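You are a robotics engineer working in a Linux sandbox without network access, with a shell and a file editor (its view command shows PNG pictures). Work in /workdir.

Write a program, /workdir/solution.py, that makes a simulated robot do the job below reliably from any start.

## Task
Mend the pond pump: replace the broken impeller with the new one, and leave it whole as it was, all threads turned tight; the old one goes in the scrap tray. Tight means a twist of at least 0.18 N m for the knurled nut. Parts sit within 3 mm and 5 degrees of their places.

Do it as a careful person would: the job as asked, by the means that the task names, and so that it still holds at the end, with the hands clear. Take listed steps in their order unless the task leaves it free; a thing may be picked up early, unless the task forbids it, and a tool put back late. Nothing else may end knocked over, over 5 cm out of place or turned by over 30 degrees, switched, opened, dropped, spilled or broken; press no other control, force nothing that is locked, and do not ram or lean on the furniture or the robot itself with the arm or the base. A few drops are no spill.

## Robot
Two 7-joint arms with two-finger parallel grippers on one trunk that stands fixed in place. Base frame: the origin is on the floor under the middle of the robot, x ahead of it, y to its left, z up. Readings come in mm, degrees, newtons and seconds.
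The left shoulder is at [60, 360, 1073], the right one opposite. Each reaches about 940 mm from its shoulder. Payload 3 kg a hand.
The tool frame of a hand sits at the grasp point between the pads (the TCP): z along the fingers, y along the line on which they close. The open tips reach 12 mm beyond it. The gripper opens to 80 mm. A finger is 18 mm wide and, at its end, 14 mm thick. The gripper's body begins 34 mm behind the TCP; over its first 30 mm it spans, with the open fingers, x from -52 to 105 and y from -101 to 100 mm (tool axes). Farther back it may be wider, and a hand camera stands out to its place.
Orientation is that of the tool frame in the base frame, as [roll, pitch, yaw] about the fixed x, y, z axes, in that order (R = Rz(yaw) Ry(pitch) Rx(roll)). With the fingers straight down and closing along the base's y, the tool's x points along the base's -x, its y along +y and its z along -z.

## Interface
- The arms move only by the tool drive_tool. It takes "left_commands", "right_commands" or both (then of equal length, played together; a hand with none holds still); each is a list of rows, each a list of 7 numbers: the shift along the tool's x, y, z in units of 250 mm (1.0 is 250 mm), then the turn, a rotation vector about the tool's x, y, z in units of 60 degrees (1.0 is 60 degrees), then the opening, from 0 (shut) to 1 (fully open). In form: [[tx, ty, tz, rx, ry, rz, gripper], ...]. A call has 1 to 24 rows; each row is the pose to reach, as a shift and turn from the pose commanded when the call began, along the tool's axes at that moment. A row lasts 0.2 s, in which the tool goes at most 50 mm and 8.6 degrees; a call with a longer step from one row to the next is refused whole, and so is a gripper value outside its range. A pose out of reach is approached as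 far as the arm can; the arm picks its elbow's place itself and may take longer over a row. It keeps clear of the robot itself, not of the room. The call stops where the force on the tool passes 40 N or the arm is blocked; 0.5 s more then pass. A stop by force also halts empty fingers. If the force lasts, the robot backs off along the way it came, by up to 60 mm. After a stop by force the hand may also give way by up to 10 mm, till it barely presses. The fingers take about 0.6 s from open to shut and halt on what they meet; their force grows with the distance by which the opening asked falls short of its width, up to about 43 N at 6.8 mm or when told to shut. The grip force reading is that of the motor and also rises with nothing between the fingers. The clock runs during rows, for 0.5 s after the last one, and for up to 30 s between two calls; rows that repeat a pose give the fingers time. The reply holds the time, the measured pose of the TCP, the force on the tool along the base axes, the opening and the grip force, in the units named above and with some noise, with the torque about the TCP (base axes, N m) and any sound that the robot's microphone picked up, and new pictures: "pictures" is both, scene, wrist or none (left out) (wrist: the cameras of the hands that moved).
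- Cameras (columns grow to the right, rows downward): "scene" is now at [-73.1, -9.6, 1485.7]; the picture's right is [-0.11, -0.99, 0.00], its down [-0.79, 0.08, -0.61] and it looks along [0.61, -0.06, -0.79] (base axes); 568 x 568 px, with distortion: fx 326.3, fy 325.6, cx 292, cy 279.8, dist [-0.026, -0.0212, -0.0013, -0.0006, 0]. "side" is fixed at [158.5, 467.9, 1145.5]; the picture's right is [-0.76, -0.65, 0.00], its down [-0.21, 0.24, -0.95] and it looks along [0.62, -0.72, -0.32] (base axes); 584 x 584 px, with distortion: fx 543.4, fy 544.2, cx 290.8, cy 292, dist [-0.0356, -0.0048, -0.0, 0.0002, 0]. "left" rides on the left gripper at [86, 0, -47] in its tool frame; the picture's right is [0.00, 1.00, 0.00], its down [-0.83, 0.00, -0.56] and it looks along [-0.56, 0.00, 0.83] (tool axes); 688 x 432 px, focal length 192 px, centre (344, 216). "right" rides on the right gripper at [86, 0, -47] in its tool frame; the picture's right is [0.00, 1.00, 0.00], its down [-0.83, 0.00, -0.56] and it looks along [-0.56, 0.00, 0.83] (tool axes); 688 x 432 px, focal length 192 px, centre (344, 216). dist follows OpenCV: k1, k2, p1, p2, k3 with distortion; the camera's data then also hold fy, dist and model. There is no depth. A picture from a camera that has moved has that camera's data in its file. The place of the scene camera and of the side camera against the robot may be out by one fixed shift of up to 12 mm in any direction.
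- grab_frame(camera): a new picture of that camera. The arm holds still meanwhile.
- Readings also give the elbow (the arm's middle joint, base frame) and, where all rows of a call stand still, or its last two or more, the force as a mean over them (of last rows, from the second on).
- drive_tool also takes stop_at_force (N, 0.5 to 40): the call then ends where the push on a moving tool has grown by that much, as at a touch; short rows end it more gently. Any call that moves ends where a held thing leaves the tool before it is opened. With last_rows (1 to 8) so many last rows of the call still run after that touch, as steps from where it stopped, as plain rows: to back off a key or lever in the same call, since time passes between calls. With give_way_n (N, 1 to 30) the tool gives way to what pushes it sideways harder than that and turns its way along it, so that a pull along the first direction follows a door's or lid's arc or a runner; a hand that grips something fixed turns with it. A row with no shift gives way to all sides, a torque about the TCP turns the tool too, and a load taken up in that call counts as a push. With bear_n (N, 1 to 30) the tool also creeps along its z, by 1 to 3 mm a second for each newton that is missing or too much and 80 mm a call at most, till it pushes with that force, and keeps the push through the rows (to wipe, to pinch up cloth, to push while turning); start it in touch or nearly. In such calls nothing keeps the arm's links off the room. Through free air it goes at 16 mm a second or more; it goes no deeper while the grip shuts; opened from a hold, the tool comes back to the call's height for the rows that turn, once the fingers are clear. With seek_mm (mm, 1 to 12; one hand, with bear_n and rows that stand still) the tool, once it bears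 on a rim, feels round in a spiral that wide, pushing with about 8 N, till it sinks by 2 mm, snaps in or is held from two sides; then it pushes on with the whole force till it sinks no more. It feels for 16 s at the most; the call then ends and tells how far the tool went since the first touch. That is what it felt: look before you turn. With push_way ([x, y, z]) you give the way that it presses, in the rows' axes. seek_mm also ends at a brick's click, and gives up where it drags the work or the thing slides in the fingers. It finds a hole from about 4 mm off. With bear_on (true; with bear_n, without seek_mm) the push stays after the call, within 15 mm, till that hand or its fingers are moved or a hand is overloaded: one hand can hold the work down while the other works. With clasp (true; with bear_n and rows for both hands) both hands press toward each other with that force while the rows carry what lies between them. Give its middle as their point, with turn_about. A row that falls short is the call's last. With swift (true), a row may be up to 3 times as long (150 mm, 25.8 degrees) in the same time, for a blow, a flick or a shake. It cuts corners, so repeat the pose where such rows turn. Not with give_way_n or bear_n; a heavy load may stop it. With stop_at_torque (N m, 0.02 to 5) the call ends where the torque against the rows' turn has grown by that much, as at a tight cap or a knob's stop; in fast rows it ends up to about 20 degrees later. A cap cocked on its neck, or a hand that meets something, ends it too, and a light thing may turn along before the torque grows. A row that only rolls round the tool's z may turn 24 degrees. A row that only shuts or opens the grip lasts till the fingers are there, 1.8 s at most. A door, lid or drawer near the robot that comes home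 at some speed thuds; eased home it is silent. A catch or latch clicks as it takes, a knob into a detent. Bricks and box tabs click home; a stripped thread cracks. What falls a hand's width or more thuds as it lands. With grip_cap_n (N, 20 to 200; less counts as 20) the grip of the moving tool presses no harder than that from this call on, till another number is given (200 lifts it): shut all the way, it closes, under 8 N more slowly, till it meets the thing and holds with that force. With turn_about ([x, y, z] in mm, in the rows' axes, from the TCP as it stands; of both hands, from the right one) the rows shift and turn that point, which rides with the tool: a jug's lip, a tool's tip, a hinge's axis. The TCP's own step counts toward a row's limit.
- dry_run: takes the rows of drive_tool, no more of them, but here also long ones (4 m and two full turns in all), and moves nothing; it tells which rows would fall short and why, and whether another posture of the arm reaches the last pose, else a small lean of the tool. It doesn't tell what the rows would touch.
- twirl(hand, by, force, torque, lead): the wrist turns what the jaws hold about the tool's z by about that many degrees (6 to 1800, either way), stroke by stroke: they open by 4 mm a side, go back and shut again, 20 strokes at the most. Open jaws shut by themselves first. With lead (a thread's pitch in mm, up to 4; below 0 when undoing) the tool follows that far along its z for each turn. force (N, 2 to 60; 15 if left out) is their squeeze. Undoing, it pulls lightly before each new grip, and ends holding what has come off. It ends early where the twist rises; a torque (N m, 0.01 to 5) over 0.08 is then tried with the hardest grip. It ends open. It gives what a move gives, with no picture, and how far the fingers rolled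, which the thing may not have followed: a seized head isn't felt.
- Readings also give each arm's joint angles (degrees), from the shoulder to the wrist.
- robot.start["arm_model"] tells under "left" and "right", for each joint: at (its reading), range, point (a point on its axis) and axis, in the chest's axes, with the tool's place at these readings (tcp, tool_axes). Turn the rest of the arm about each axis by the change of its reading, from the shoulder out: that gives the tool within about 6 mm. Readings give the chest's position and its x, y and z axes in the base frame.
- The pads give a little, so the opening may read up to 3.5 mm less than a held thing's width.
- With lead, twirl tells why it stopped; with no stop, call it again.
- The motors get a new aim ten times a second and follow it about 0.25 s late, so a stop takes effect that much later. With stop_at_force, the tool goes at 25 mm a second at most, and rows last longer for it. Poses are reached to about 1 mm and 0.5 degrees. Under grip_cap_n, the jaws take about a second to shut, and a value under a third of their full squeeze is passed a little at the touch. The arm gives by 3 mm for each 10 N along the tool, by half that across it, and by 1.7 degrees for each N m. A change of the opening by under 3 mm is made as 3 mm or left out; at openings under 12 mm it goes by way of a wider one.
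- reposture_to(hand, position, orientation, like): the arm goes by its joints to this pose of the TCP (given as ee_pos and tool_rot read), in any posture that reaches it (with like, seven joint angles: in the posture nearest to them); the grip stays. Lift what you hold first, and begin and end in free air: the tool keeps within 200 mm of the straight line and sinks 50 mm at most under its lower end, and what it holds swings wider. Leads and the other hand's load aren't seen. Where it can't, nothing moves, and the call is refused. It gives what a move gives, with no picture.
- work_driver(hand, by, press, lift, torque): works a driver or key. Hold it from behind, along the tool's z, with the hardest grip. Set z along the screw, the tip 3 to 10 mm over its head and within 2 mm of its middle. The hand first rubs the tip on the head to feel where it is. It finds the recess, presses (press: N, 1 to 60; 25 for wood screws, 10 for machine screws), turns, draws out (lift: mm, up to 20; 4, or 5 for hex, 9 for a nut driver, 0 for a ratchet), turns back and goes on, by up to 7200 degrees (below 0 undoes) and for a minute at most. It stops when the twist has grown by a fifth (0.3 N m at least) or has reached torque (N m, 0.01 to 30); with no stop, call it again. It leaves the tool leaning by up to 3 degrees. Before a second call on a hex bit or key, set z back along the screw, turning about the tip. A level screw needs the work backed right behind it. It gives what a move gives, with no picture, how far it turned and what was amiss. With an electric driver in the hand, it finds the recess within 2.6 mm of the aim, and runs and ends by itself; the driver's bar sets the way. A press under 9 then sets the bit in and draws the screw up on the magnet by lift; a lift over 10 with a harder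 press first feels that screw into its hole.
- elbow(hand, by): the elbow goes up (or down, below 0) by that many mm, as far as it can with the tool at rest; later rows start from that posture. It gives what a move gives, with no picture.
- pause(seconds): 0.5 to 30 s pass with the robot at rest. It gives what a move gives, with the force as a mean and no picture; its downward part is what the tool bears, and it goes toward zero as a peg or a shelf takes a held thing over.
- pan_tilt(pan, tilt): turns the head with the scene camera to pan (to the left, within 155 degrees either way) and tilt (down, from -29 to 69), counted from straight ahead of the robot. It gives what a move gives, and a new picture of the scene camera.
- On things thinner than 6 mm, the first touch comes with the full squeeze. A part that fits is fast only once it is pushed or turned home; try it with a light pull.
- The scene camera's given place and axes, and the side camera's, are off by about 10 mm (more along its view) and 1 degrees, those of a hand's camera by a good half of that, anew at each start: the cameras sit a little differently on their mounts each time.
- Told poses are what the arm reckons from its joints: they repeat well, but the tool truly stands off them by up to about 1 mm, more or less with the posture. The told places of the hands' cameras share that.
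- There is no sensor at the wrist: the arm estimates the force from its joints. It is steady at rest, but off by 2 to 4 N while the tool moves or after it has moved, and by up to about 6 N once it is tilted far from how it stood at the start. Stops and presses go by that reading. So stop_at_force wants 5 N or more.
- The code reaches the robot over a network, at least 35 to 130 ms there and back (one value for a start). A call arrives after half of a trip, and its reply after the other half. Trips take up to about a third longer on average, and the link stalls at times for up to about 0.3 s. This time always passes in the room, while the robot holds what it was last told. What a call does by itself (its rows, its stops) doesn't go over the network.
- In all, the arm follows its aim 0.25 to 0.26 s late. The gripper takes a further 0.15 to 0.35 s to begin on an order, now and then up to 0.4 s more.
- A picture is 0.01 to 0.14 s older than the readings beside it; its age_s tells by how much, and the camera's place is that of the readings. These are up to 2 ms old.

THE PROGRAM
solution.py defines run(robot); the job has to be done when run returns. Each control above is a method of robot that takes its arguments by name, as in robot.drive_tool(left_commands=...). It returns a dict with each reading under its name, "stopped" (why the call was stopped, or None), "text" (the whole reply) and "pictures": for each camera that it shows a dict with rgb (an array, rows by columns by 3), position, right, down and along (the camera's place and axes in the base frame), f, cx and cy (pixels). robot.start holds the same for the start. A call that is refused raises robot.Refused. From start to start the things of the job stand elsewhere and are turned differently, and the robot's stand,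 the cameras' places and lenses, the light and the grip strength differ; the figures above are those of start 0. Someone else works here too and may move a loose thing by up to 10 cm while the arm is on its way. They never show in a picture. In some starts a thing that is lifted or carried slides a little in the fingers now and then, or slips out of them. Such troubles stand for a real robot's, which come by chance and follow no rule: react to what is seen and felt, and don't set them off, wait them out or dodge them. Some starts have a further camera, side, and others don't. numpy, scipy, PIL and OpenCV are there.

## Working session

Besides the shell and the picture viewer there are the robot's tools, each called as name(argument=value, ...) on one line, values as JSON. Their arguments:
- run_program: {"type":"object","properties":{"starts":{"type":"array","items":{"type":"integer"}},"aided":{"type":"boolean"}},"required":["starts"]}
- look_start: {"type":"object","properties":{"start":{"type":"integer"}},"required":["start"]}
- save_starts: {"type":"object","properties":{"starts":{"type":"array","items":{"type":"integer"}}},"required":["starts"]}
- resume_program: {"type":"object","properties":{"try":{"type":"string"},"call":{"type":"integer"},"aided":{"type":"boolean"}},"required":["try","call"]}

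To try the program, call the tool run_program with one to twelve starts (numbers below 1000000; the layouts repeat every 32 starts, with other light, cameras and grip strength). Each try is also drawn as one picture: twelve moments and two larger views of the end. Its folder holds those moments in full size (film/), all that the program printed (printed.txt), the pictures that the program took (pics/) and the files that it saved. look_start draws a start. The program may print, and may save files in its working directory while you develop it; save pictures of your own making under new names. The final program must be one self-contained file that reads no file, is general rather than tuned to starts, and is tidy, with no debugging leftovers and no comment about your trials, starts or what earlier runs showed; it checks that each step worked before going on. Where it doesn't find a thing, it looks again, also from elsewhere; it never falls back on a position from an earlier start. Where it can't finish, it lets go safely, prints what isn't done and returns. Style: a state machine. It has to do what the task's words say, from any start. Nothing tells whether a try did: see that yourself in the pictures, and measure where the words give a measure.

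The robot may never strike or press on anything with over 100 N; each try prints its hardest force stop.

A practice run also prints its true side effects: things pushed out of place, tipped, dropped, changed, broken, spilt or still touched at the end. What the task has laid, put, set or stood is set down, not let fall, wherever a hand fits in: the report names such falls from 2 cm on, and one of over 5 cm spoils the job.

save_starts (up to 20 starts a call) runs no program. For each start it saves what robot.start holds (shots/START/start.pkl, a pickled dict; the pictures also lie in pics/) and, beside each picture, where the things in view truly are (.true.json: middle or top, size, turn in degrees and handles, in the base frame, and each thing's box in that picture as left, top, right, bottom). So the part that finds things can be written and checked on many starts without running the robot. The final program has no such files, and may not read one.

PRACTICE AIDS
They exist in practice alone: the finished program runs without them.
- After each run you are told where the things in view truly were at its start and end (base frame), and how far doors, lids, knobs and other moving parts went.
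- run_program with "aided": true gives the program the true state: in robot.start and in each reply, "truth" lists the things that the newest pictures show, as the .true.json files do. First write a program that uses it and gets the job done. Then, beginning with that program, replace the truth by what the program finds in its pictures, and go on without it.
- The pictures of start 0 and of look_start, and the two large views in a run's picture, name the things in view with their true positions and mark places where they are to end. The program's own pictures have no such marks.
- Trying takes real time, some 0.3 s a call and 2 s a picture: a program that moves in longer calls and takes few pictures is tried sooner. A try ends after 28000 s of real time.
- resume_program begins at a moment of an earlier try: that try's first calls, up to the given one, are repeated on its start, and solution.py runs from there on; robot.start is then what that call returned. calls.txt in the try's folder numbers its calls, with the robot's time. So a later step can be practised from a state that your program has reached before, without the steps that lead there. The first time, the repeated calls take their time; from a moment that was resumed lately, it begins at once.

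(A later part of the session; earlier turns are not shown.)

```bash
cd /workdir && sed -n 1,470p src/c_job.py
```

```text
# ---------------------------------------------------------------- planning

@dataclass
class Move:
    """One way to take a part from where it is to another place."""
    cost: float
    arm: Arm = None
    grip: np.ndarray = None     # the hand's pose for taking it
    opening: float = None
    rough: bool = False         # a lying part is pinched anyhow, just to shift it
    leave: np.ndarray = None    # the hand's pose for leaving it
    stance: np.ndarray = None   # the part's stance then

    def __lt__(self, other):
        return self.cost < other.cost


def hand_points(poses, opening):
    """Points on the gripper's fingers, body, camera and wrist at each pose."""
    half, across = opening / 2, np.linspace(-101, 101, 11)
    finger = [(half, FINGER_TIP), (half + 14, FINGER_TIP), (half + 20, -4), (half + 35, -18)]
    fingers = [(x, side * y, z) for x in (-9, 9) for side in (-1, 1) for y, z in finger]
    body = [*product(np.linspace(-52, 32, 5), across, [-34]), *product([-52], across[::2], (-70, -105))]
    camera = [*product((70, 88, 105), (-30, 0, 30), [-34]), *product([105], (-30, 30), [-70])]
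    wrist = product((-55, 55), (-45, 0, 45), (-150, -200))
    return poses[:, None, :3] + np.array([*fingers, *body, *camera, *wrist]) @ tool_axes(poses).inv().as_matrix()


class Scene:
    """What stands where, and the choice of places and grips among it."""

    def __init__(self):
        self.cage = Part('strainer cage', CAGE, CAGE_LOOK)
        self.cover = Part('pump cover', COVER, COVER_LOOK)
        self.nuts = [Part('knurled nut', NUT, NUT_LOOK) for _ in range(3)]
        self.old = Part('broken impeller', IMPELLER, OLD_LOOK)
        self.new = Part('new impeller', IMPELLER, NEW_LOOK, 'lost')
        self.parts = [self.cage, self.cover, *self.nuts, self.old, self.new]
        self.table = self.tray = None
        self.pump = self.home = self.bench = None   # where the pump is, belongs and is worked on
        self.stud_turn, self.home_turn = 0.0, None
        self.fitter = None                          # the arm that works on the pump
        self.bumps = []                             # things felt but not seen

    def seat_of(self, part):
        """A part's stance in the whole pump."""
        xy = self.pump
        if part.shape is NUT:
            xy = xy + STUD_CIRCLE * heading(self.stud_turn + 120 * self.nuts.index(part))
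        return joined(xy, part.shape.seat, self.stud_turn, 0)

    def move_pump(self, xy):
        self.pump = xy
        for part in self.parts:
            if part.where == 'pump':
                part.stance = raised(self.seat_of(part), part.stance[2] - part.shape.seat)

    def pump_look(self):
        """The figure that the pump shows from above, and the height of its underside."""
        for part in (self.cage, self.cover):
            if part.where == 'pump':
                return part.figure, part.stance[2]
        return HOUSING_LOOK, TABLE

    def pump_track(self):
        return np.vstack([self.pump, np.linspace(self.home, self.bench, 4)])

    def in_the_way(self, part):
        return norm(self.pump_track() - part.xy).min() < 95 + part.shape.radius

    def things(self, but=None, planned=False):
        """What stands on the table (or is planned to), as upright cylinders.

        Each is x, y, radius, top, and whether it is solid or only has something somewhere in it.
        """
        solid = [(*self.seat_of(nut)[:2], 4, STUD_TOP) for nut in self.nuts]
        vague = self.bumps + ([] if self.tray is None else [(*self.tray, 80, CLUTTER)])
        for xy in self.pump_track() if planned else [self.pump]:
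            solid += [(*xy, 70, DECK - 7), (*xy, 65, DECK + 25 * planned)]
            vague += [(*xy, 100, DECK - 15)]
        for part in self.parts:
            if part is not but and part.where in ('pump', 'table', 'tray'):
                solid += part.bulk(part.stance)
            if part is not but and planned and part.spot is not None:
                in_passing = part.shape is IMPELLER   # it needs its place, but only for a moment
                solid += part.bulk(joined(part.spot, TABLE - part.shape.height * in_passing, 0, 0))
        return np.vstack([joined(solid, 1), joined(vague, 0)])

    def effort(self, arm, poses, opening, things):
        """How awkward each pose of the open hand is; infinite if the hand cannot get there."""
        low, high = arm.yaw_range(poses[:, :2])
        wound, lean = abs(poses[:, 3] - (low + high) / 2), abs(poses[:, 4])
        effort = lean * (0.8 + lean / 200) + 0.15 * np.maximum(wound - 90, 0)
        points = hand_points(poses, opening)
        possible = (arm.slack(poses) >= 0) & (wound <= (high - low) / 2) & (points[..., 2].min(1) > TABLE + 0.5)
        effort[~possible] = np.inf
        points = points[possible]
        beside = norm(points[..., None, :2] - things[:, :2]) - things[:, 2]
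        gaps = np.maximum(beside, 2 * (points[..., None, 2] - things[:, 3])).min(1)
        from_clutter = np.maximum(self.table.at(self.table.room, points[..., :2]), 2 * (points[..., 2] - CLUTTER))
        effort[possible] += 3 * np.clip(18 - joined(gaps, from_clutter.min(1)), 0, 30).sum(1)
        effort[possible] += np.where((gaps * things[:, 4] < 0).any(1), np.inf, 0)
        return effort

    def grips(self, part, stance, leans, rough=False):
        """The poses that take a part at a stance; unless rough, the fingers close across its axis."""
        shape, (turn, tilt) = part.shape, stance[3:]
        aligned = tilt % 180 and not rough
        spacing = 180 if aligned else 30 if part is self.cover else 15
        attitudes = np.array(list(product(turn % spacing + np.arange(-360, 360, spacing), leans)))
        point = stance[:3] + (shape.height / 2 if rough else shape.hold if tilt else shape.grip) * axis_of(stance)
        poses = joined(point, *attitudes.T)
        lowest = stance[2] - part.figure.rest_height(tilt) + tip_depth(poses[:, 4]) + 1
        if aligned:
            return drawn_back(poses, np.maximum(lowest - point[2], 0)[:, None] / axis_of(poses)[:, 2:])
        poses[:, 2] = lowest if rough else np.maximum(point[2], lowest)
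        return poses

    def plan(self, arm, part, goal, may_lean=True):
        """The handiest move of a part to a stance, or to as upright a stance there as can be had."""
        shape, tilt, moves = part.shape, part.stance[4], []
        leans = np.arange(-48, 61, 4) if tilt else np.arange(0, 43 if may_lean else 1, 6)
        for rough in (False, True) if tilt and shape.span else (False,):
            grips, opening = self.grips(part, part.stance, leans, rough), shape.span if rough else shape.opening
            costs = self.effort(arm, grips, opening, self.things(part)) + 0.03 * abs(grips[:, 3] - arm.aim[3])
            costs += 100 * rough + sum(np.maximum(120 - 2 * norm(grips - bad), 0) for bad in part.bad_grips)
            moves += [Move(cost, arm, grip, opening, rough) for cost, grip in zip(costs, grips)]
        best = Move(np.inf)
        for move in sorted(moves):
            if move < best:
                best = min(best, self.plan_leave(part, move, goal, best.cost))
        return best

    def plan_leave(self, part, move, goal, limit=np.inf):
        """Complete a move, whose grip is chosen, in the handiest way that costs less than a limit."""
        grip, (turn, tilt) = move.grip, part.stance[3:]
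        spins, tilts = np.arange(-180, 181, 30), np.arange(0, max(tilt - 25, 1), 4)
        if part is self.cover and goal[2] == DECK:
            spins = wrap(goal[3] - turn, 120) + (np.zeros(1) if part.where == 'pump' else np.arange(-240, 241, 120))
        if move.rough or part is self.old:
            tilts = [tilt]
        spin, left = np.array(list(product(spins, tilts))).T
        side = np.sign(grip[4] - 10 if tilt == 180 else cos_sin(grip[3] - turn)[0])
        stances = joined(goal[:2], goal[2] + part.figure.rest_height(left),
                         spin + np.where(left < tilt, grip[3] + 90 * (1 - side), turn), left)
        stances[:, :2] -= part.shape.height / 2 * axis_of(stances)[:, :2]
        leaves = joined(np.zeros(3), grip[3] + spin, grip[4] - side * (tilt - left))
        foot = tool_axes(grip).inv().apply(part.stance[:3] - grip[:3])
        leaves[:, :3] = stances[:, :3] - tool_axes(leaves).apply(foot)
        costs = move.cost + (0.15 if part.shape.span else 0.4) * abs(spin) + 4 * left
        costs[(costs >= limit) | (leaves[:, 4] < -48) | (leaves[:, 4] > 60)] = np.inf
        worthy = costs < np.inf
        if worthy.any():
            costs[worthy] += self.effort(move.arm, leaves[worthy], move.opening, self.things(part))
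        k = costs.argmin()
        return replace(move, cost=costs[k], leave=leaves[k], stance=stances[k])

    def free_spot(self, part, also=None, toward=None):
        """Choose and keep a clear place for a part, in easy reach of the fitter. Returns its stance there.

        With `also`, that arm has to reach it too, on the part's way from or to `toward`.
        """
        def effort_at(other, xy):
            poses = self.grips(other, joined(xy, TABLE, 0, 0), [0])
            return self.effort(self.fitter, poses, other.shape.opening, self.things(other, planned=True)).min()

        shape, table = part.shape, self.table
        spots = table.GRID[::2, ::2][table.room[::2, ::2] > max(shape.radius, 30)]
        poses = joined(spots, TABLE + shape.grip, 0, 0)
        things = self.things(part, planned=True)
        room = (norm(spots[:, None] - things[:, :2]) - things[:, 2]).min(1) - shape.radius
        inland = table.at(table.inland, spots)
        cost = norm(spots - (self.bench if part.spot is None else part.spot))
        wanted = 120 if part.stance[4] else 40   # setting a part upright takes more room
        cost += 3 * np.maximum(wanted - room, 0) + 3 * np.maximum(wanted - table.at(table.room, spots), 0)
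        cost += 1.5 * np.maximum(130 - inland, 0) + 1.5 * np.maximum(60 - self.fitter.slack(poses), 0)
        if also:
            cost += 4 * np.maximum(20 - also.slack(poses), 0)
        if toward is not None:
            cost += 0.3 * norm(spots - toward)
        usable = (room > 12) & (inland > 35) & (self.fitter.slack(poses) > 10)
        others = [(p, p.xy if p.spot is None else p.spot) for p in self.parts
                  if p is not part and (p.where == 'table' or p.spot is not None)]
        part.spot = None
        limits = [(p, xy, max(effort_at(p, xy), 15)) for p, xy in others]
        for part.spot in spots[usable][np.argsort(cost[usable])]:
            if all(effort_at(p, xy) <= limit + 1
                   for p, xy, limit in [(part, part.spot, 15)] + limits if norm(xy - part.spot) < 220):
                return joined(part.spot, TABLE, 0, 0)
        part.spot = None
        raise Setback(f'there is no free place for the {part.name}')

    def plan_places(self, arms):
        """Choose where the pump is worked on and where its parts wait."""
        fitter, z = self.fitter, TABLE + IMPELLER.grip
        outward = heading(fitter.outward(self.pump))
        farthest_nut = joined(self.pump + STUD_CIRCLE * outward, NUT.seat + NUT.grip, 0, 0)
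        short = 20 - fitter.slack(farthest_nut)
        self.bench = self.pump - (short if short > 8 else 0) * outward
        for part in self.parts:
            part.spot = None
        self.free_spot(self.cover)
        for part, far_end in ((self.old, self.tray), (self.new, self.new.xy)):
            there = joined(far_end, z, 0, 0)
            if fitter.slack(there) < 0:
                self.free_spot(part, max(arms, key=lambda arm: arm.slack(there)), far_end)
        for part in (*self.nuts, self.cage):
            self.free_spot(part)

    def safe_levels(self, poses, opening, load=None, load_foot=None):
        """For each pose of the hand, the least height at which it and its load clear everything."""
        points, things = hand_points(poses, opening), self.things()
        margins = np.full(points.shape[1], 16.0)
        if load:
            underside = poses[:, :3] + tool_axes(poses).apply(load_foot) - (load.stance[2] - load.floor) * UP
            points = np.concatenate([points, underside[:, None]], 1)
            margins = np.r_[margins, 10 + load.shape.radius]
        near = norm(points[..., None, :2] - things[:, :2]) - things[:, 2] < margins[:, None]
        tops = np.where(near, things[:, 3], TABLE).max(-1)
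        if self.table:
            unknown = (self.table.at(self.table.room, points[..., :2]) < margins - 8)
            tops = np.maximum(tops, CLUTTER * unknown)
        return poses[:, 2] + (tops + 10 - points[..., 2]).max(-1)


# ---------------------------------------------------------------- looking and handling

class Worker(Scene):
    """The skills that the job is made of."""

    SURE = 0.5      # the least score of a figure that is really there
    LIKELY = 0.3    # a score that is worth a closer look

    def __init__(self, robot):
        super().__init__()
        self.robot = robot
        self.arms = [Arm(robot, 'left'), Arm(robot, 'right')]
        self.arm = None                # the arm now at work; the other rests
        self.held = self.move = None   # the part in the hand, and the move that it is on
        self.held_foot = np.zeros(3)   # the middle of the held part's underside, in tool axes

    # ---- getting about

    def use(self, arm):
        if arm is not self.arm:
            self.rest()
            self.arm = arm
            arm.unwind(arm.ready)
        elif arm.contorted:
            self.travel(arm.ready)
            arm.unwind(arm.ready)
        if arm.mount is None and arm is not self.fitter:
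            self.calibrate(doubt=1)

    def rest(self):
        if self.arm:
            self.travel(self.arm.ready)
            self.arm.unwind(self.arm.resting)
            self.arm = None

    def travel(self, goal, picture=False):
        """Rise, cross over and sink to a pose, at the end by feel where it is tight.

        A load is kept as low as it can be.
        """
        def levels_along(poses):
            return self.safe_levels(poses, max(arm.opening, arm.gap), self.held, self.held_foot)

        arm = self.arm
        shortfall = levels_along(goal[None])[0] - goal[2]
        tight = shortfall > 3
        above = raised(goal, shortfall * tight)
        stations = [arm.aim, above]
        if norm(np.delete(goal - arm.aim, 2)) > 9:
            steps = len(line(arm.aim, raised(goal, arm.aim[2] - goal[2]), 25))
            track = arm.drawn_in(np.linspace(arm.aim, goal, steps + 1))
            levels = levels_along(track)
            if self.held:
                levels = ndimage.maximum_filter1d(levels, 3) + (25 if abs(goal[4] - arm.aim[4]) > 2 else 0)
                track[:, 2] = np.minimum(np.maximum.accumulate(levels), np.maximum.accumulate(levels[::-1])[::-1])
                stations[1:1] = track
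            else:
                stations[1:1] = self.empty_way(goal, max(levels.max() + 8, TABLE + 105))
        path = [arm.drawn_in(row) for a, b in zip(stations, stations[1:]) for row in line(a, b)]
        if tight:
            stopped = arm.play(path + [above]) or arm.creep(goal) or arm.play([goal] * 2, picture)
        else:
            stopped = arm.play(path + [goal] * (1 + picture), picture)
        self.check_hold()
        if stopped or norm(arm.pose - goal) > 8:
            arm.take_stock()
            raise Setback(f'the {arm.side} hand did not get through')

    def empty_way(self, goal, level):
        """Stations for the empty hand, which spins fastest upright and on the spot."""
        arm = self.arm
        first, last = (raised(pose, max(level - pose[2], 0)) for pose in (arm.aim, goal))
        if abs(goal[3] - first[3]) < 50:
            return [first, last]
        lows, highs = zip(arm.yaw_range(first[:2]), arm.yaw_range(goal[:2]))
        place = joined(arm.nearest_to(first[:2], first[2] + abs(first[4])), first[2] + abs(first[4]))
        yaw = np.clip(goal[3], max(lows) - 8, min(highs) + 8)
        return [first, joined(place, first[3], 0), joined(place, yaw, 0), last]

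    # ---- looking

    def look(self, pose):
        arm = self.arm
        self.travel(pose, picture=True)
        arm.reckon()
        view = View(arm.reply['pictures'][arm.side], arm.mount)
        if self.table and arm.mount is not None:
            self.table.add(view)
        return view

    def look_round(self, xy, z, turns=(0,)):
        """Views from over a place, or from as near as the arm gets, with the hand turned in some ways."""
        arm = self.arm
        arm.opening = 80.0
        xy = arm.nearest_to(xy, z)
        poses = joined(xy, z, np.sort(arm.outward(xy) + arm.sign * np.array(turns)), 0)
        poses[:, 2] = max(z, *self.safe_levels(poses, arm.opening) + 6)
        return [self.look(pose) for pose in (poses if arm.aim[3] < poses[:, 3].mean() else poses[::-1])]

    def calibrate(self, doubt):
        """Learn how the hand camera sits on its mount, by looking at the pump from all round."""
        arm, (figure, z) = self.arm, self.pump_look()
        station = arm.nearest_to(self.pump, DECK + 180)
        height = DECK + 112 + 0.35 * norm(station - self.pump)
        aside = 60 * heading(arm.outward(station) + 90)
        sightings = []
        for xy, rise, turns in ((station + aside, 50, [0]), (station - aside, 50, [0]), (station, 0, ALL_ROUND)):
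            for view in self.look_round(xy, height + rise, turns):
                found = figure.find(view, self.pump, 50, (z - 8, z, z + 8), leeway=(4, 4, 4, 0, 0))
                if found and found[0][0] > self.SURE:
                    sightings.append((view, found[0][1]))
        if len(sightings) < 3:
            raise Setback('the pump is not to be seen')
        arm.mount, stance = find_mount(figure, sightings, joined(self.pump, z, 0, 0), doubt)
        self.move_pump(stance[:2])

    def look_at_pump(self, turns=(0,)):
        """Measure the pump's middle and the bearing of its studs afresh."""
        self.use(self.fitter)
        figure, z = self.pump_look()
        close = DECK + (110 if figure is CAGE_LOOK else 75)
        for rise in (0, 0, 100, 0, 200, 0, 0):
            views = self.look_round(self.pump, close + rise, (0,) if rise else turns)
            found = figure.find(views[-1], self.pump, 40 + 1.5 * rise, [z])
            if not found or found[0][0] < self.SURE:
                continue
            middle = figure.refine(views, found[0][1], (1, 1, 0, 0, 0))[:2]
            settled = not rise and norm(middle - self.pump) < 15
            if settled and figure is not CAGE_LOOK:
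                features = [(NUT_LOOK, nut.stance[2]) if nut.where == 'pump' else (STUD_LOOK, NUT.seat)
                            for nut in self.nuts]
                self.stud_turn += wrap(find_turn(views, middle, features)[0] - self.stud_turn, 120)
            self.move_pump(middle)
            if settled:
                return
        raise Setback('the pump is not to be seen')

    def measure_pump(self):
        self.look_at_pump(ALL_ROUND)

    def look_at_tray(self):
        for height in (190, 300):
            tray = self.table.find_tray(self.look_round(self.tray, TABLE + height)[0])
            if tray is not None:
                self.tray = tray
                return
        raise Setback('the tray is not to be seen')

    def sight(self, part, view):
        """Confirm a part near its known stance, and take its exact place from the view."""
        if part.where == 'pump' and part.shape is IMPELLER:
            found = HOUSING_LOOK.find(view, self.pump, 20, [TABLE])
        else:
            found = part.figure.find(view, part.xy, 20, [part.floor], [part.stance[4]])
        if not found or found[0][0] < self.SURE - 0.05:
            expected = part.xy
            if part.where == 'pump':
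                self.look_at_pump()
            if norm(part.xy - expected) < 5:
                part.where = 'lost'
            raise Setback(f'the {part.name} is not where it was')
        stance = found[0][1]
        if part is self.cover and part.where != 'pump' and not stance[4]:
            stance[3] = find_turn([view], stance[:2], [(HOLE_LOOK, stance[2] + 6)] * 3)[0]
        elif not stance[4] % 180:
            stance[3] = part.stance[3]
        part.stance = joined(stance[:2], part.stance[2], *stance[3:])
        if part.where == 'pump' and part.shape is not NUT:
            self.move_pump(part.xy)

    def scan(self, part, xy, z, within, turns):
        """Look round from over a place. Returns the stances that the part might have near it, with their scores."""
        def allowed(at):
            twins = [p.xy for p in self.parts if p.figure is part.figure and p.where != 'lost']
            return np.all([self.table.at(self.table.inland, at) > 0] + [norm(at - twin) > 15 for twin in twins], 0)

        there = joined(xy, DECK, 0, 0)
        self.use(max(self.arms, key=lambda arm: min(arm.slack(there), 0) + 110 * (arm is self.arm)))
        views = self.look_round(xy, z - 0.4 * min(self.arm.slack(there), 0), turns)
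        return part.figure.hunt(views, xy, within, allowed)

    def examine(self, part, stance):
        """Look closely from all round at what may be a lost part. Returns whether it is that."""
        top = max(cylinder[3] for cylinder in part.bulk(stance))
        found = self.scan(part, part.figure.middle(stance)[:2], top + 65, 60, ALL_ROUND)
        if found and found[0][0] > self.SURE:
            self.note_stance(part, found[0][1])
        return part.where != 'lost'

    def locate(self, part):
        """Search for a lost part, ever wider round its last place."""
        things, examined = self.things(), []
        ground = things[norm(things[:, :2] - part.xy) < things[:, 2] + 70, 3].max(initial=TABLE)
        ring = [part.xy + distance * heading(angle) for distance in (200, 400) for angle in (90, 270, 180, 0)]
        places = [(part.xy, min(ground + part.shape.height, TABLE + 125) + 75, 180), (part.xy, TABLE + 240, 400)]
        places += [(xy, TABLE + 200, 300) for xy in ring if self.table.at(self.table.inland, xy) > 100]
        for place in places:
            for score, stance in self.scan(part, *place, (-50, 50))[:4]:
                xy = part.figure.middle(stance)[:2]
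                if score > self.LIKELY and all(norm(xy - other) > 25 for other in examined):
                    examined.append(xy)
                    if self.examine(part, stance):
                        return
        raise Setback(f'the {part.name} is not to be found')

    def note_stance(self, part, stance):
        """Take a found part as seated, in the tray or loose, by its stance."""
        part.moved_to(stance)
        part.where = 'table'
        seat = self.seat_of(part)
        if not part.stance[4] and norm(part.xy - seat[:2]) < 4 and abs(stance[2] - seat[2] - 2) < 7:
            part.where, part.spot = 'pump', None
            part.stance = raised(seat, np.clip(stance[2] - seat[2], 0, THREAD))
        elif part is self.old and norm(part.xy - self.tray) < 55 and part.floor < TABLE + 10:
            part.where, part.spot = 'tray', None
        elif abs(part.floor - TABLE) < 2.5:
            part.stance[2] += TABLE - part.floor

    # ---- handling

    def check_hold(self):
        part, arm = self.held, self.arm
        if part and (arm.gap < 0.45 * part.shape.width or 'left the' in (arm.reply['stopped'] or '')):
            self.held, part.where, part.stance = None, 'lost', joined(arm.pose[:2], TABLE, 0, 0)
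            raise Setback(f'the {part.name} slipped out of the fingers')

    def reach_round(self, part, choose_move):
        """Bring the open fingers round a part, by sight. Returns the move that this begins."""
        arm, move = self.arm, choose_move()
        for _ in range(5):
            arm.opening = move.opening
            part.bad_grips.append(move.grip)   # till the hand has got there
            view = self.look(drawn_back(move.grip, 45))
            part.bad_grips.pop()
            self.sight(part, view)
            move = choose_move()
            if norm(drawn_back(move.grip, 45) - arm.aim) < 9 and move.opening == arm.opening:
                break
        else:
            raise Setback(f'the {part.name} does not keep still')
        arm.go(drawn_back(move.grip, 32), step=8, wait=1)
        if arm.creep(move.grip) and norm(arm.pose - move.grip) > 3:
            part.bad_grips.append(move.grip)
```

```bash
cd /workdir && sed -n 470,900p src/c_job.py
```

```text
            part.bad_grips.append(move.grip)
            raise Setback(f'the hand met something beside the {part.name}')
        return move

    def shut_on(self, part, squeeze, rough=False):
        arm, width = self.arm, part.shape.width
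        arm.jaws(0.0, squeeze)
        if arm.gap < 0.45 * width if rough else abs(arm.gap - width) > 3:
            part.bad_grips.append(arm.aim)
            part.where = 'lost' if part.where == 'table' else part.where
            raise Setback(f'the fingers missed the {part.name}')

    def plan_move(self, part, goal, may_lean=True):
        move = self.plan(self.arm, part, goal, may_lean)
        if move.cost == np.inf:
            raise Setback(f'the {part.name} is out of reach')
        return move

    def lift(self, part, move):
        """Take up the gripped part, making sure that the pump does not come along."""
        arm, seated = self.arm, part.where == 'pump'
        self.held_foot = arm.axes.inv().apply(part.stance[:3] - arm.pose[:3]) * (1, move.rough, 1)
        self.held, self.move, part.where, part.bad_grips = part, move, 'hand', []
        if seated:
            first = min(part.shape.lead_in, 20)
            arm.rise(first, step=8, wait=1)
            self.check_hold()
            if arm.push < -12:
                arm.rise(-first, step=4)
                self.let_go('pump', part.stance)
                raise Setback(f'the {part.name} sticks')
            arm.rise(part.shape.lead_in - first, step=14)
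            self.check_hold()

    def pick(self, part, goal, may_lean=True):
        """Take a part in a grip that suits its goal. Returns the move."""
        move = self.reach_round(part, lambda: self.plan_move(part, goal, may_lean))
        gently = move.rough or part.shape is NUT and not part.stance[4]
        self.shut_on(part, SOFT_GRIP if gently else HARD_GRIP, move.rough)
        self.lift(part, move)
        return move

    def bring_over(self, move, height):
        """Carry the held part to over its goal. Returns the TCP's height for leaving it there."""
        place = move.stance[:3] - tool_axes(move.leave).apply(self.held_foot)
        self.travel(raised(joined(place, *move.leave[3:]), height))
        return place[2]

    def let_go(self, where, stance):
        arm, part = self.arm, self.held
        self.held, part.where, part.stance, part.spot = None, where, stance, None
        arm.jaws(self.move.opening)
        arm.go(drawn_back(arm.aim, 32), step=12)

    def put(self, move):
        """Set the held part down on the table or in the tray."""
        over = self.arm.feel_down(self.bring_over(move, 12), 3)
        self.check_hold()
        if not -5 < over < 11:
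            self.bumps.append((*move.stance[:2], 15, CLUTTER))
            raise Setback(f'the place for the {self.held.name} is not level')
        self.let_go('lost' if move.stance[4] else 'table', move.stance)

    def set_aside(self, part):
        """Bring a part to a free place in the fitter's reach, as upright as one move can make it."""
        def cost_with(arm):
            return self.plan(arm, part, self.free_spot(part, arm)).cost + 20 * (arm is not self.fitter)

        self.use(min(self.arms, key=cost_with))
        self.put(self.pick(part, self.free_spot(part, self.arm)))
        part.where = 'lost'
        if not self.examine(part, part.stance):
            self.locate(part)

    def install(self, part):
        """Bring a part from the table into its seat, feeling for the seat if it catches."""
        for _ in range(6):
            if not part.stance[4] and self.plan(self.fitter, part, self.seat_of(part), False).cost < 100:
                break
            self.set_aside(part)
        self.measure_pump()
        arm, rest = self.arm, THREAD if part.shape is NUT else 0
        move = self.pick(part, raised(self.seat_of(part), rest), may_lean=part is self.cage)
        z = self.bring_over(move, part.shape.lead_in - rest + 12)
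        error = (arm.pose - arm.aim) * (1, 1, 0, 0, 0)
        arm.go(raised(arm.aim - 0.4 * error, -8), step=4)
        caught = min((part.shape.lead_in - rest) / 2, 10)
        if arm.feel_down(z, caught) > caught:
            self.check_hold()
            arm.play([arm.aim] * 3, bear_n=6, seek_mm=4)
            arm.take_stock()
            if arm.feel_down(z, caught) > caught and not arm.rise(12, step=4, stop_at_force=10):
                raise Setback(f'the {part.name} does not go into its seat')
        self.check_hold()
        if arm.pose[2] < z - 4:
            raise Setback(f'the {part.name} missed its seat')
        self.let_go('pump', move.stance)

    def feel_top(self, part):
        """Feel with shut fingers how far a fitted part stands proud of its seat."""
        arm = self.arm
        if norm(arm.aim[:2] - part.xy) > 30 or arm.aim[2] > part.stance[2] + part.shape.grip + 40:
            self.travel(drawn_back(self.plan_move(part, part.stance).grip, 32))
        z = part.shape.seat + part.shape.height + tip_depth(arm.aim[4])
        arm.jaws(0.0)
        arm.go(joined(part.xy, z + 12, *arm.aim[3:]))
        return arm.feel_down(z, 1.5)

    def check_seat(self, part):
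        proud = self.feel_top(part)
        self.arm.rise(15)
        if abs(proud) > 2.5:
            part.where, part.stance = 'table', raised(self.seat_of(part), proud)
            raise Setback(f'the {part.name} is not down in its seat')
        part.stance = self.seat_of(part)

    def drag_pump(self, xy, turn):
        """Slide the closed pump by the cover's tube, taking part of its weight."""
        arm, cover = self.arm, self.cover
        spin = np.clip(turn - self.stud_turn, -15, 15)
        self.reach_round(cover, lambda: self.plan_move(cover, joined(xy, DECK, self.stud_turn + spin, 0)))
        self.shut_on(cover, HARD_GRIP)
        arm.rise(7, step=4)
        arm.go(arm.aim + joined(xy - self.pump, 0, spin, 0), step=6, wait=2)
        arm.rise(-7, step=3, wait=1)
        arm.jaws(COVER.opening)
        arm.go(drawn_back(arm.aim, 40), step=12)
        self.move_pump(xy)
        self.look_at_pump()
        if norm(self.pump - xy) > 12:
            raise Setback('the pump did not follow the hand')

    def stroke(self, nut, start, end, squeeze):
        """Take a new grip on a nut at one yaw, and turn it to another along its thread."""
        arm = self.arm
        if arm.opening == 0:
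            arm.jaws(NUT.opening)
        arm.go(joined(arm.aim[:3], start, 0))
        self.shut_on(nut, squeeze)
        rise = max((end - start) / 360, NUT.seat - nut.stance[2])
        stopped = arm.go(arm.aim + (0, 0, rise, end - start, 0))
        if stopped:
            raise Setback('the fingers lost their hold on a nut')
        nut.stance[2] += rise

    def reach_round_nut(self, nut, yaw):
        self.reach_round(nut, lambda: Move(0, self.arm, joined(nut.xy, nut.stance[2] + NUT.grip, yaw, 0), NUT.opening))

    def unscrew(self, nut, last_yaw):
        """Turn a nut off its thread, and end holding it at the given yaw."""
        arm = self.arm
        low, high = arm.yaw_range(nut.xy)
        self.reach_round_nut(nut, low)
        for _ in range(20):
            if nut.stance[2] + (last_yaw - low) / 360 < NUT.seat + THREAD + 0.2:
                self.stroke(nut, low, high, HARD_GRIP)
                continue
            self.stroke(nut, low, last_yaw, SOFT_GRIP)
            z = arm.pose[2]
            arm.rise(3.5, wait=1)
            if arm.pose[2] > z + 2:
                nut.stance[2] += arm.pose[2] - z
                return
            arm.rise(-4.5)
            nut.stance[2] -= 1
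        raise Setback('a nut does not come off')

    def final_twist(self, nut, yaw):
        """Turn a nut on in small steps with the hardest grip. Returns the twist that it stood, in N m."""
        def twist_after_step():
            arm.go(arm.aim - (0, 0, 0, 5, 0))
            return arm.twist

        arm = self.arm
        arm.jaws(NUT.opening)
        arm.go(joined(arm.aim[:3], yaw, 0))
        idle = np.mean([twist_after_step() for _ in range(6)])
        self.shut_on(nut, HARD_GRIP)
        twists = []
        while len(twists) < 14 and (len(twists) < 3 or min(twists[-3:]) < 0.3):
            twists.append(twist_after_step() - idle)
        return np.mean(sorted(twists)[-3:])

    def screw_down(self, nut):
        arm = self.arm
        low, high = arm.yaw_range(nut.xy)
        self.reach_round_nut(nut, high)
        while nut.stance[2] > NUT.seat + 0.05:
            self.stroke(nut, high, max(low, high - 360 * (nut.stance[2] - NUT.seat)), SOFT_GRIP)
        for _ in range(4):
            tight = self.final_twist(nut, low + 200) > 0.23
            if tight:
                break
            self.stroke(nut, high, low, SOFT_GRIP)
        arm.jaws(NUT.opening)
        arm.rise(24, step=12)
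        proud = self.feel_top(nut)
        arm.rise(15)
        if not tight or abs(proud) > 1.7:
            nut.stance[2] = NUT.seat + max(proud, 0)
            nut.where = 'table' if proud > THREAD - 1.5 else 'pump'
            raise Setback('a nut is not tight yet')

    def free_hand(self):
        """Set down what is held, open the fingers and draw them back."""
        arm, part = self.arm, self.held
        if part:
            move = self.plan_leave(part, replace(self.move, cost=0), self.free_spot(part, arm))
            if move.cost == np.inf:
                raise Setback(f'the {part.name} cannot be set down')
            self.put(move)
        elif arm and arm.aim[2] < TABLE + 170:
            arm.jaws(max(arm.opening, min(arm.gap + 8, 80.0)))
            arm.go(drawn_back(arm.aim, 35), step=15)


# ---------------------------------------------------------------- the job

class State(Enum):
    SURVEY = 'find the pump, the new impeller and the tray'
    CAGE_OFF = 'take the cage off'
    PUMP_NEAR = 'draw the pump within reach'
    NUTS_OFF = 'undo the nuts'
    COVER_OFF = 'take the cover off'
    OLD_OUT = 'put the broken impeller in the tray'
    NEW_IN = 'seat the new impeller'
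    COVER_ON = 'seat the cover'
    NUTS_ON = 'turn the nuts tight'
    PUMP_BACK = 'slide the pump back to its place'
    CAGE_ON = 'press the cage on'
    DONE = 'nothing'


class Job(Worker):
    """The state machine. Each state has the method of its name, which returns the next state."""

    TRIES = 8

    def __init__(self, robot):
        super().__init__(robot)
        self.tight = []

    def run(self):
        state, setbacks = State.SURVEY, 0
        while state is not State.DONE and setbacks < self.TRIES:
            try:
                if setbacks:
                    self.free_hand()
                if state is not State.SURVEY:
                    self.tidy_up()
                state, setbacks = getattr(self, state.name.lower())(), 0
            except (Setback, self.robot.Refused) as setback:
                setbacks += 1
                print(f'Trying to {state.value}: {setback}.')
        self.withdraw()
        undone = list(State)[list(State).index(state):-1]
        print('Not done: ' + '; '.join(s.value for s in undone) if undone else 'The pump is mended.')

    def tidy_up(self):
        """Find what has gone astray, and clear away what lies against the pump or in its path."""
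        for part in self.parts:
            if part.where == 'lost':
                self.locate(part)
            if part.where == 'table' and self.in_the_way(part):
                self.set_aside(part)

    def withdraw(self):
        try:
            if self.held:
                self.arm.feel_down(TABLE + self.held.shape.grip, 3)
                self.let_go('lost', self.held.stance)
            elif self.arm and self.arm.opening == 0 and self.arm.gap > 5:
                self.free_hand()
            self.rest()
        except (Setback, self.robot.Refused) as setback:
            print(f'Withdrawing: {setback}.')

    def survey(self):
        self.rest()
        views = {}
        for arm in sorted(self.arms, key=lambda arm: -arm.sign * arm.aim[1]):
            arm.unwind(arm.ahead(383, 7, TABLE + 370, lean=-18))
            arm.play([arm.aim] * 2, picture=True)
            views[arm] = View(arm.reply['pictures'][arm.side], arm.mount)
        self.find_pump(views)
        self.calibrate(doubt=20)
        self.home = self.bench = self.pump
        view = views[self.fitter]
        view.remount(self.fitter.mount)
        self.table = TableMap(view, self.pump)
        views = [view, *views.values(), *self.look_round(self.pump, TABLE + 300)]
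        self.tray = next((xy for xy in map(self.table.find_tray, views) if xy is not None), None)
        if self.tray is None:
            raise Setback('the tray is not to be seen')
        found = [entry for view in views[1:] for entry in NEW_LOOK.find(
            view, self.pump, 600, [TABLE], NEW_LOOK.rests, lambda xy: self.table.at(self.table.inland, xy) > 0)]
        self.new.moved_to(max(found, key=lambda entry: entry[0])[1] if found else self.cage.stance)
        self.new.where = 'lost'
        self.locate(self.new)
        self.plan_places(self.arms)
        return State.CAGE_OFF

    def find_pump(self, views):
        """Look more closely at what seemed to be the cage from afar, till it is found."""
        levels, leeway = CAGE.seat + np.array([-12, 0, 12]), (5, 5, 5, 0, 0)
        found = [entry for view in views.values()
                 for entry in CAGE_LOOK.find(view, np.zeros(2), 1050, levels, leeway=leeway)]
        for _, stance in sorted(found, key=lambda entry: -entry[0]):
            self.rest()
            self.move_pump(stance[:2])
            self.fitter = max(self.arms, key=lambda arm: arm.slack(stance))
            for arm in self.arms:
                if arm is not self.fitter:
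                    arm.unwind(arm.resting)
            self.use(self.fitter)
            closer = CAGE_LOOK.find(self.look_round(self.pump, TABLE + 270)[0], self.pump, 200, levels, leeway=leeway)
            if closer and closer[0][0] > 0.6:
                self.move_pump(closer[0][1][:2])
                return
        raise Setback('the pump is not to be seen')

    def cage_off(self):
        if self.cage.where == 'pump':
            self.use(self.fitter)
            self.put(self.pick(self.cage, self.free_spot(self.cage)))
        return State.PUMP_NEAR

    def pump_near(self):
        self.look_at_pump()
        if self.home_turn is None:
            self.home_turn = self.stud_turn
        if min(self.fitter.slack(raised(nut.stance, NUT.grip)) for nut in self.nuts) < 10:
            self.drag_pump(self.bench, self.stud_turn)
        return State.NUTS_OFF

    def nuts_off(self):
        for nut in self.nuts:
            if nut.where == 'pump':
                self.look_at_pump()
                move = self.plan_move(nut, self.free_spot(nut), may_lean=False)
                self.unscrew(nut, move.grip[3])
                self.lift(nut, move)
                self.put(move)
                return State.NUTS_OFF
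        return State.COVER_OFF

    def cover_off(self):
        if self.cover.where == 'pump':
            self.use(self.fitter)
            self.put(self.pick(self.cover, self.free_spot(self.cover), may_lean=False))
        return State.OLD_OUT

    def old_out(self):
        def in_tray():
            return joined(self.tray, TABLE + 4, 0, 0)

        old, seated = self.old, self.old.where == 'pump'
        if old.where == 'tray':
            return State.NEW_IN
        move = min((self.plan(arm, old, in_tray(), not seated) for arm in ([self.fitter] if seated else self.arms)),
                   key=lambda move: move.cost)
        if move.arm:
            self.use(move.arm)
            self.look_at_tray()
            self.put(self.pick(old, in_tray(), not seated))
            self.look_at_tray()
            if norm(old.xy - self.tray) < 35:
                old.where = 'tray'
        elif seated or self.plan(self.fitter, old, joined(old.xy, old.floor, 0, 0)).arm:
            self.use(self.fitter)
            carrier = max(self.arms, key=lambda arm: arm.slack(in_tray()))
            self.put(self.pick(old, self.free_spot(old, carrier, self.tray), not seated))
            if not any(self.plan(arm, old, in_tray()).arm for arm in self.arms):
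                raise Setback('the tray is out of reach')
        else:
            self.set_aside(old)
        return State.OLD_OUT

    def new_in(self):
        if self.new.where != 'pump':
            self.install(self.new)
        self.check_seat(self.new)
        return State.COVER_ON

    def cover_on(self):
        if self.cover.where != 'pump':
            self.install(self.cover)
        self.check_seat(self.cover)
        return State.NUTS_ON

    def nuts_on(self):
        for nut in self.nuts:
            if nut not in self.tight:
                if nut.where != 'pump':
                    self.install(nut)
                self.screw_down(nut)
                self.tight.append(nut)
                return State.NUTS_ON
        return State.PUMP_BACK

    def pump_back(self):
        self.look_at_pump()
        for _ in range(4):
            if norm(self.pump - self.home) > 12 or abs(self.stud_turn - self.home_turn) > 14:
                self.drag_pump(self.home, self.home_turn)
        return State.CAGE_ON

    def cage_on(self):
        if self.cage.where != 'pump':
            self.install(self.cage)
        arm, snapped = self.arm, False
        proud = self.feel_top(self.cage)
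        touch = arm.aim
        for depth in (8, 3, 3, 3, 3) if 0 < proud < 8 else ():
            arm.rise(-depth, step=2, wait=2)
            snapped = arm.heard('snap')
            if snapped or arm.push > 31:
                break
        arm.go(raised(touch, 12), step=8)
        proud = self.feel_top(self.cage)
        arm.rise(15)
        if abs(proud) > (3 if snapped else 1.2):
            self.cage.where = 'table'
            raise Setback('the cage did not snap on')
        return State.DONE


def run(robot):
    Job(robot).run()
```

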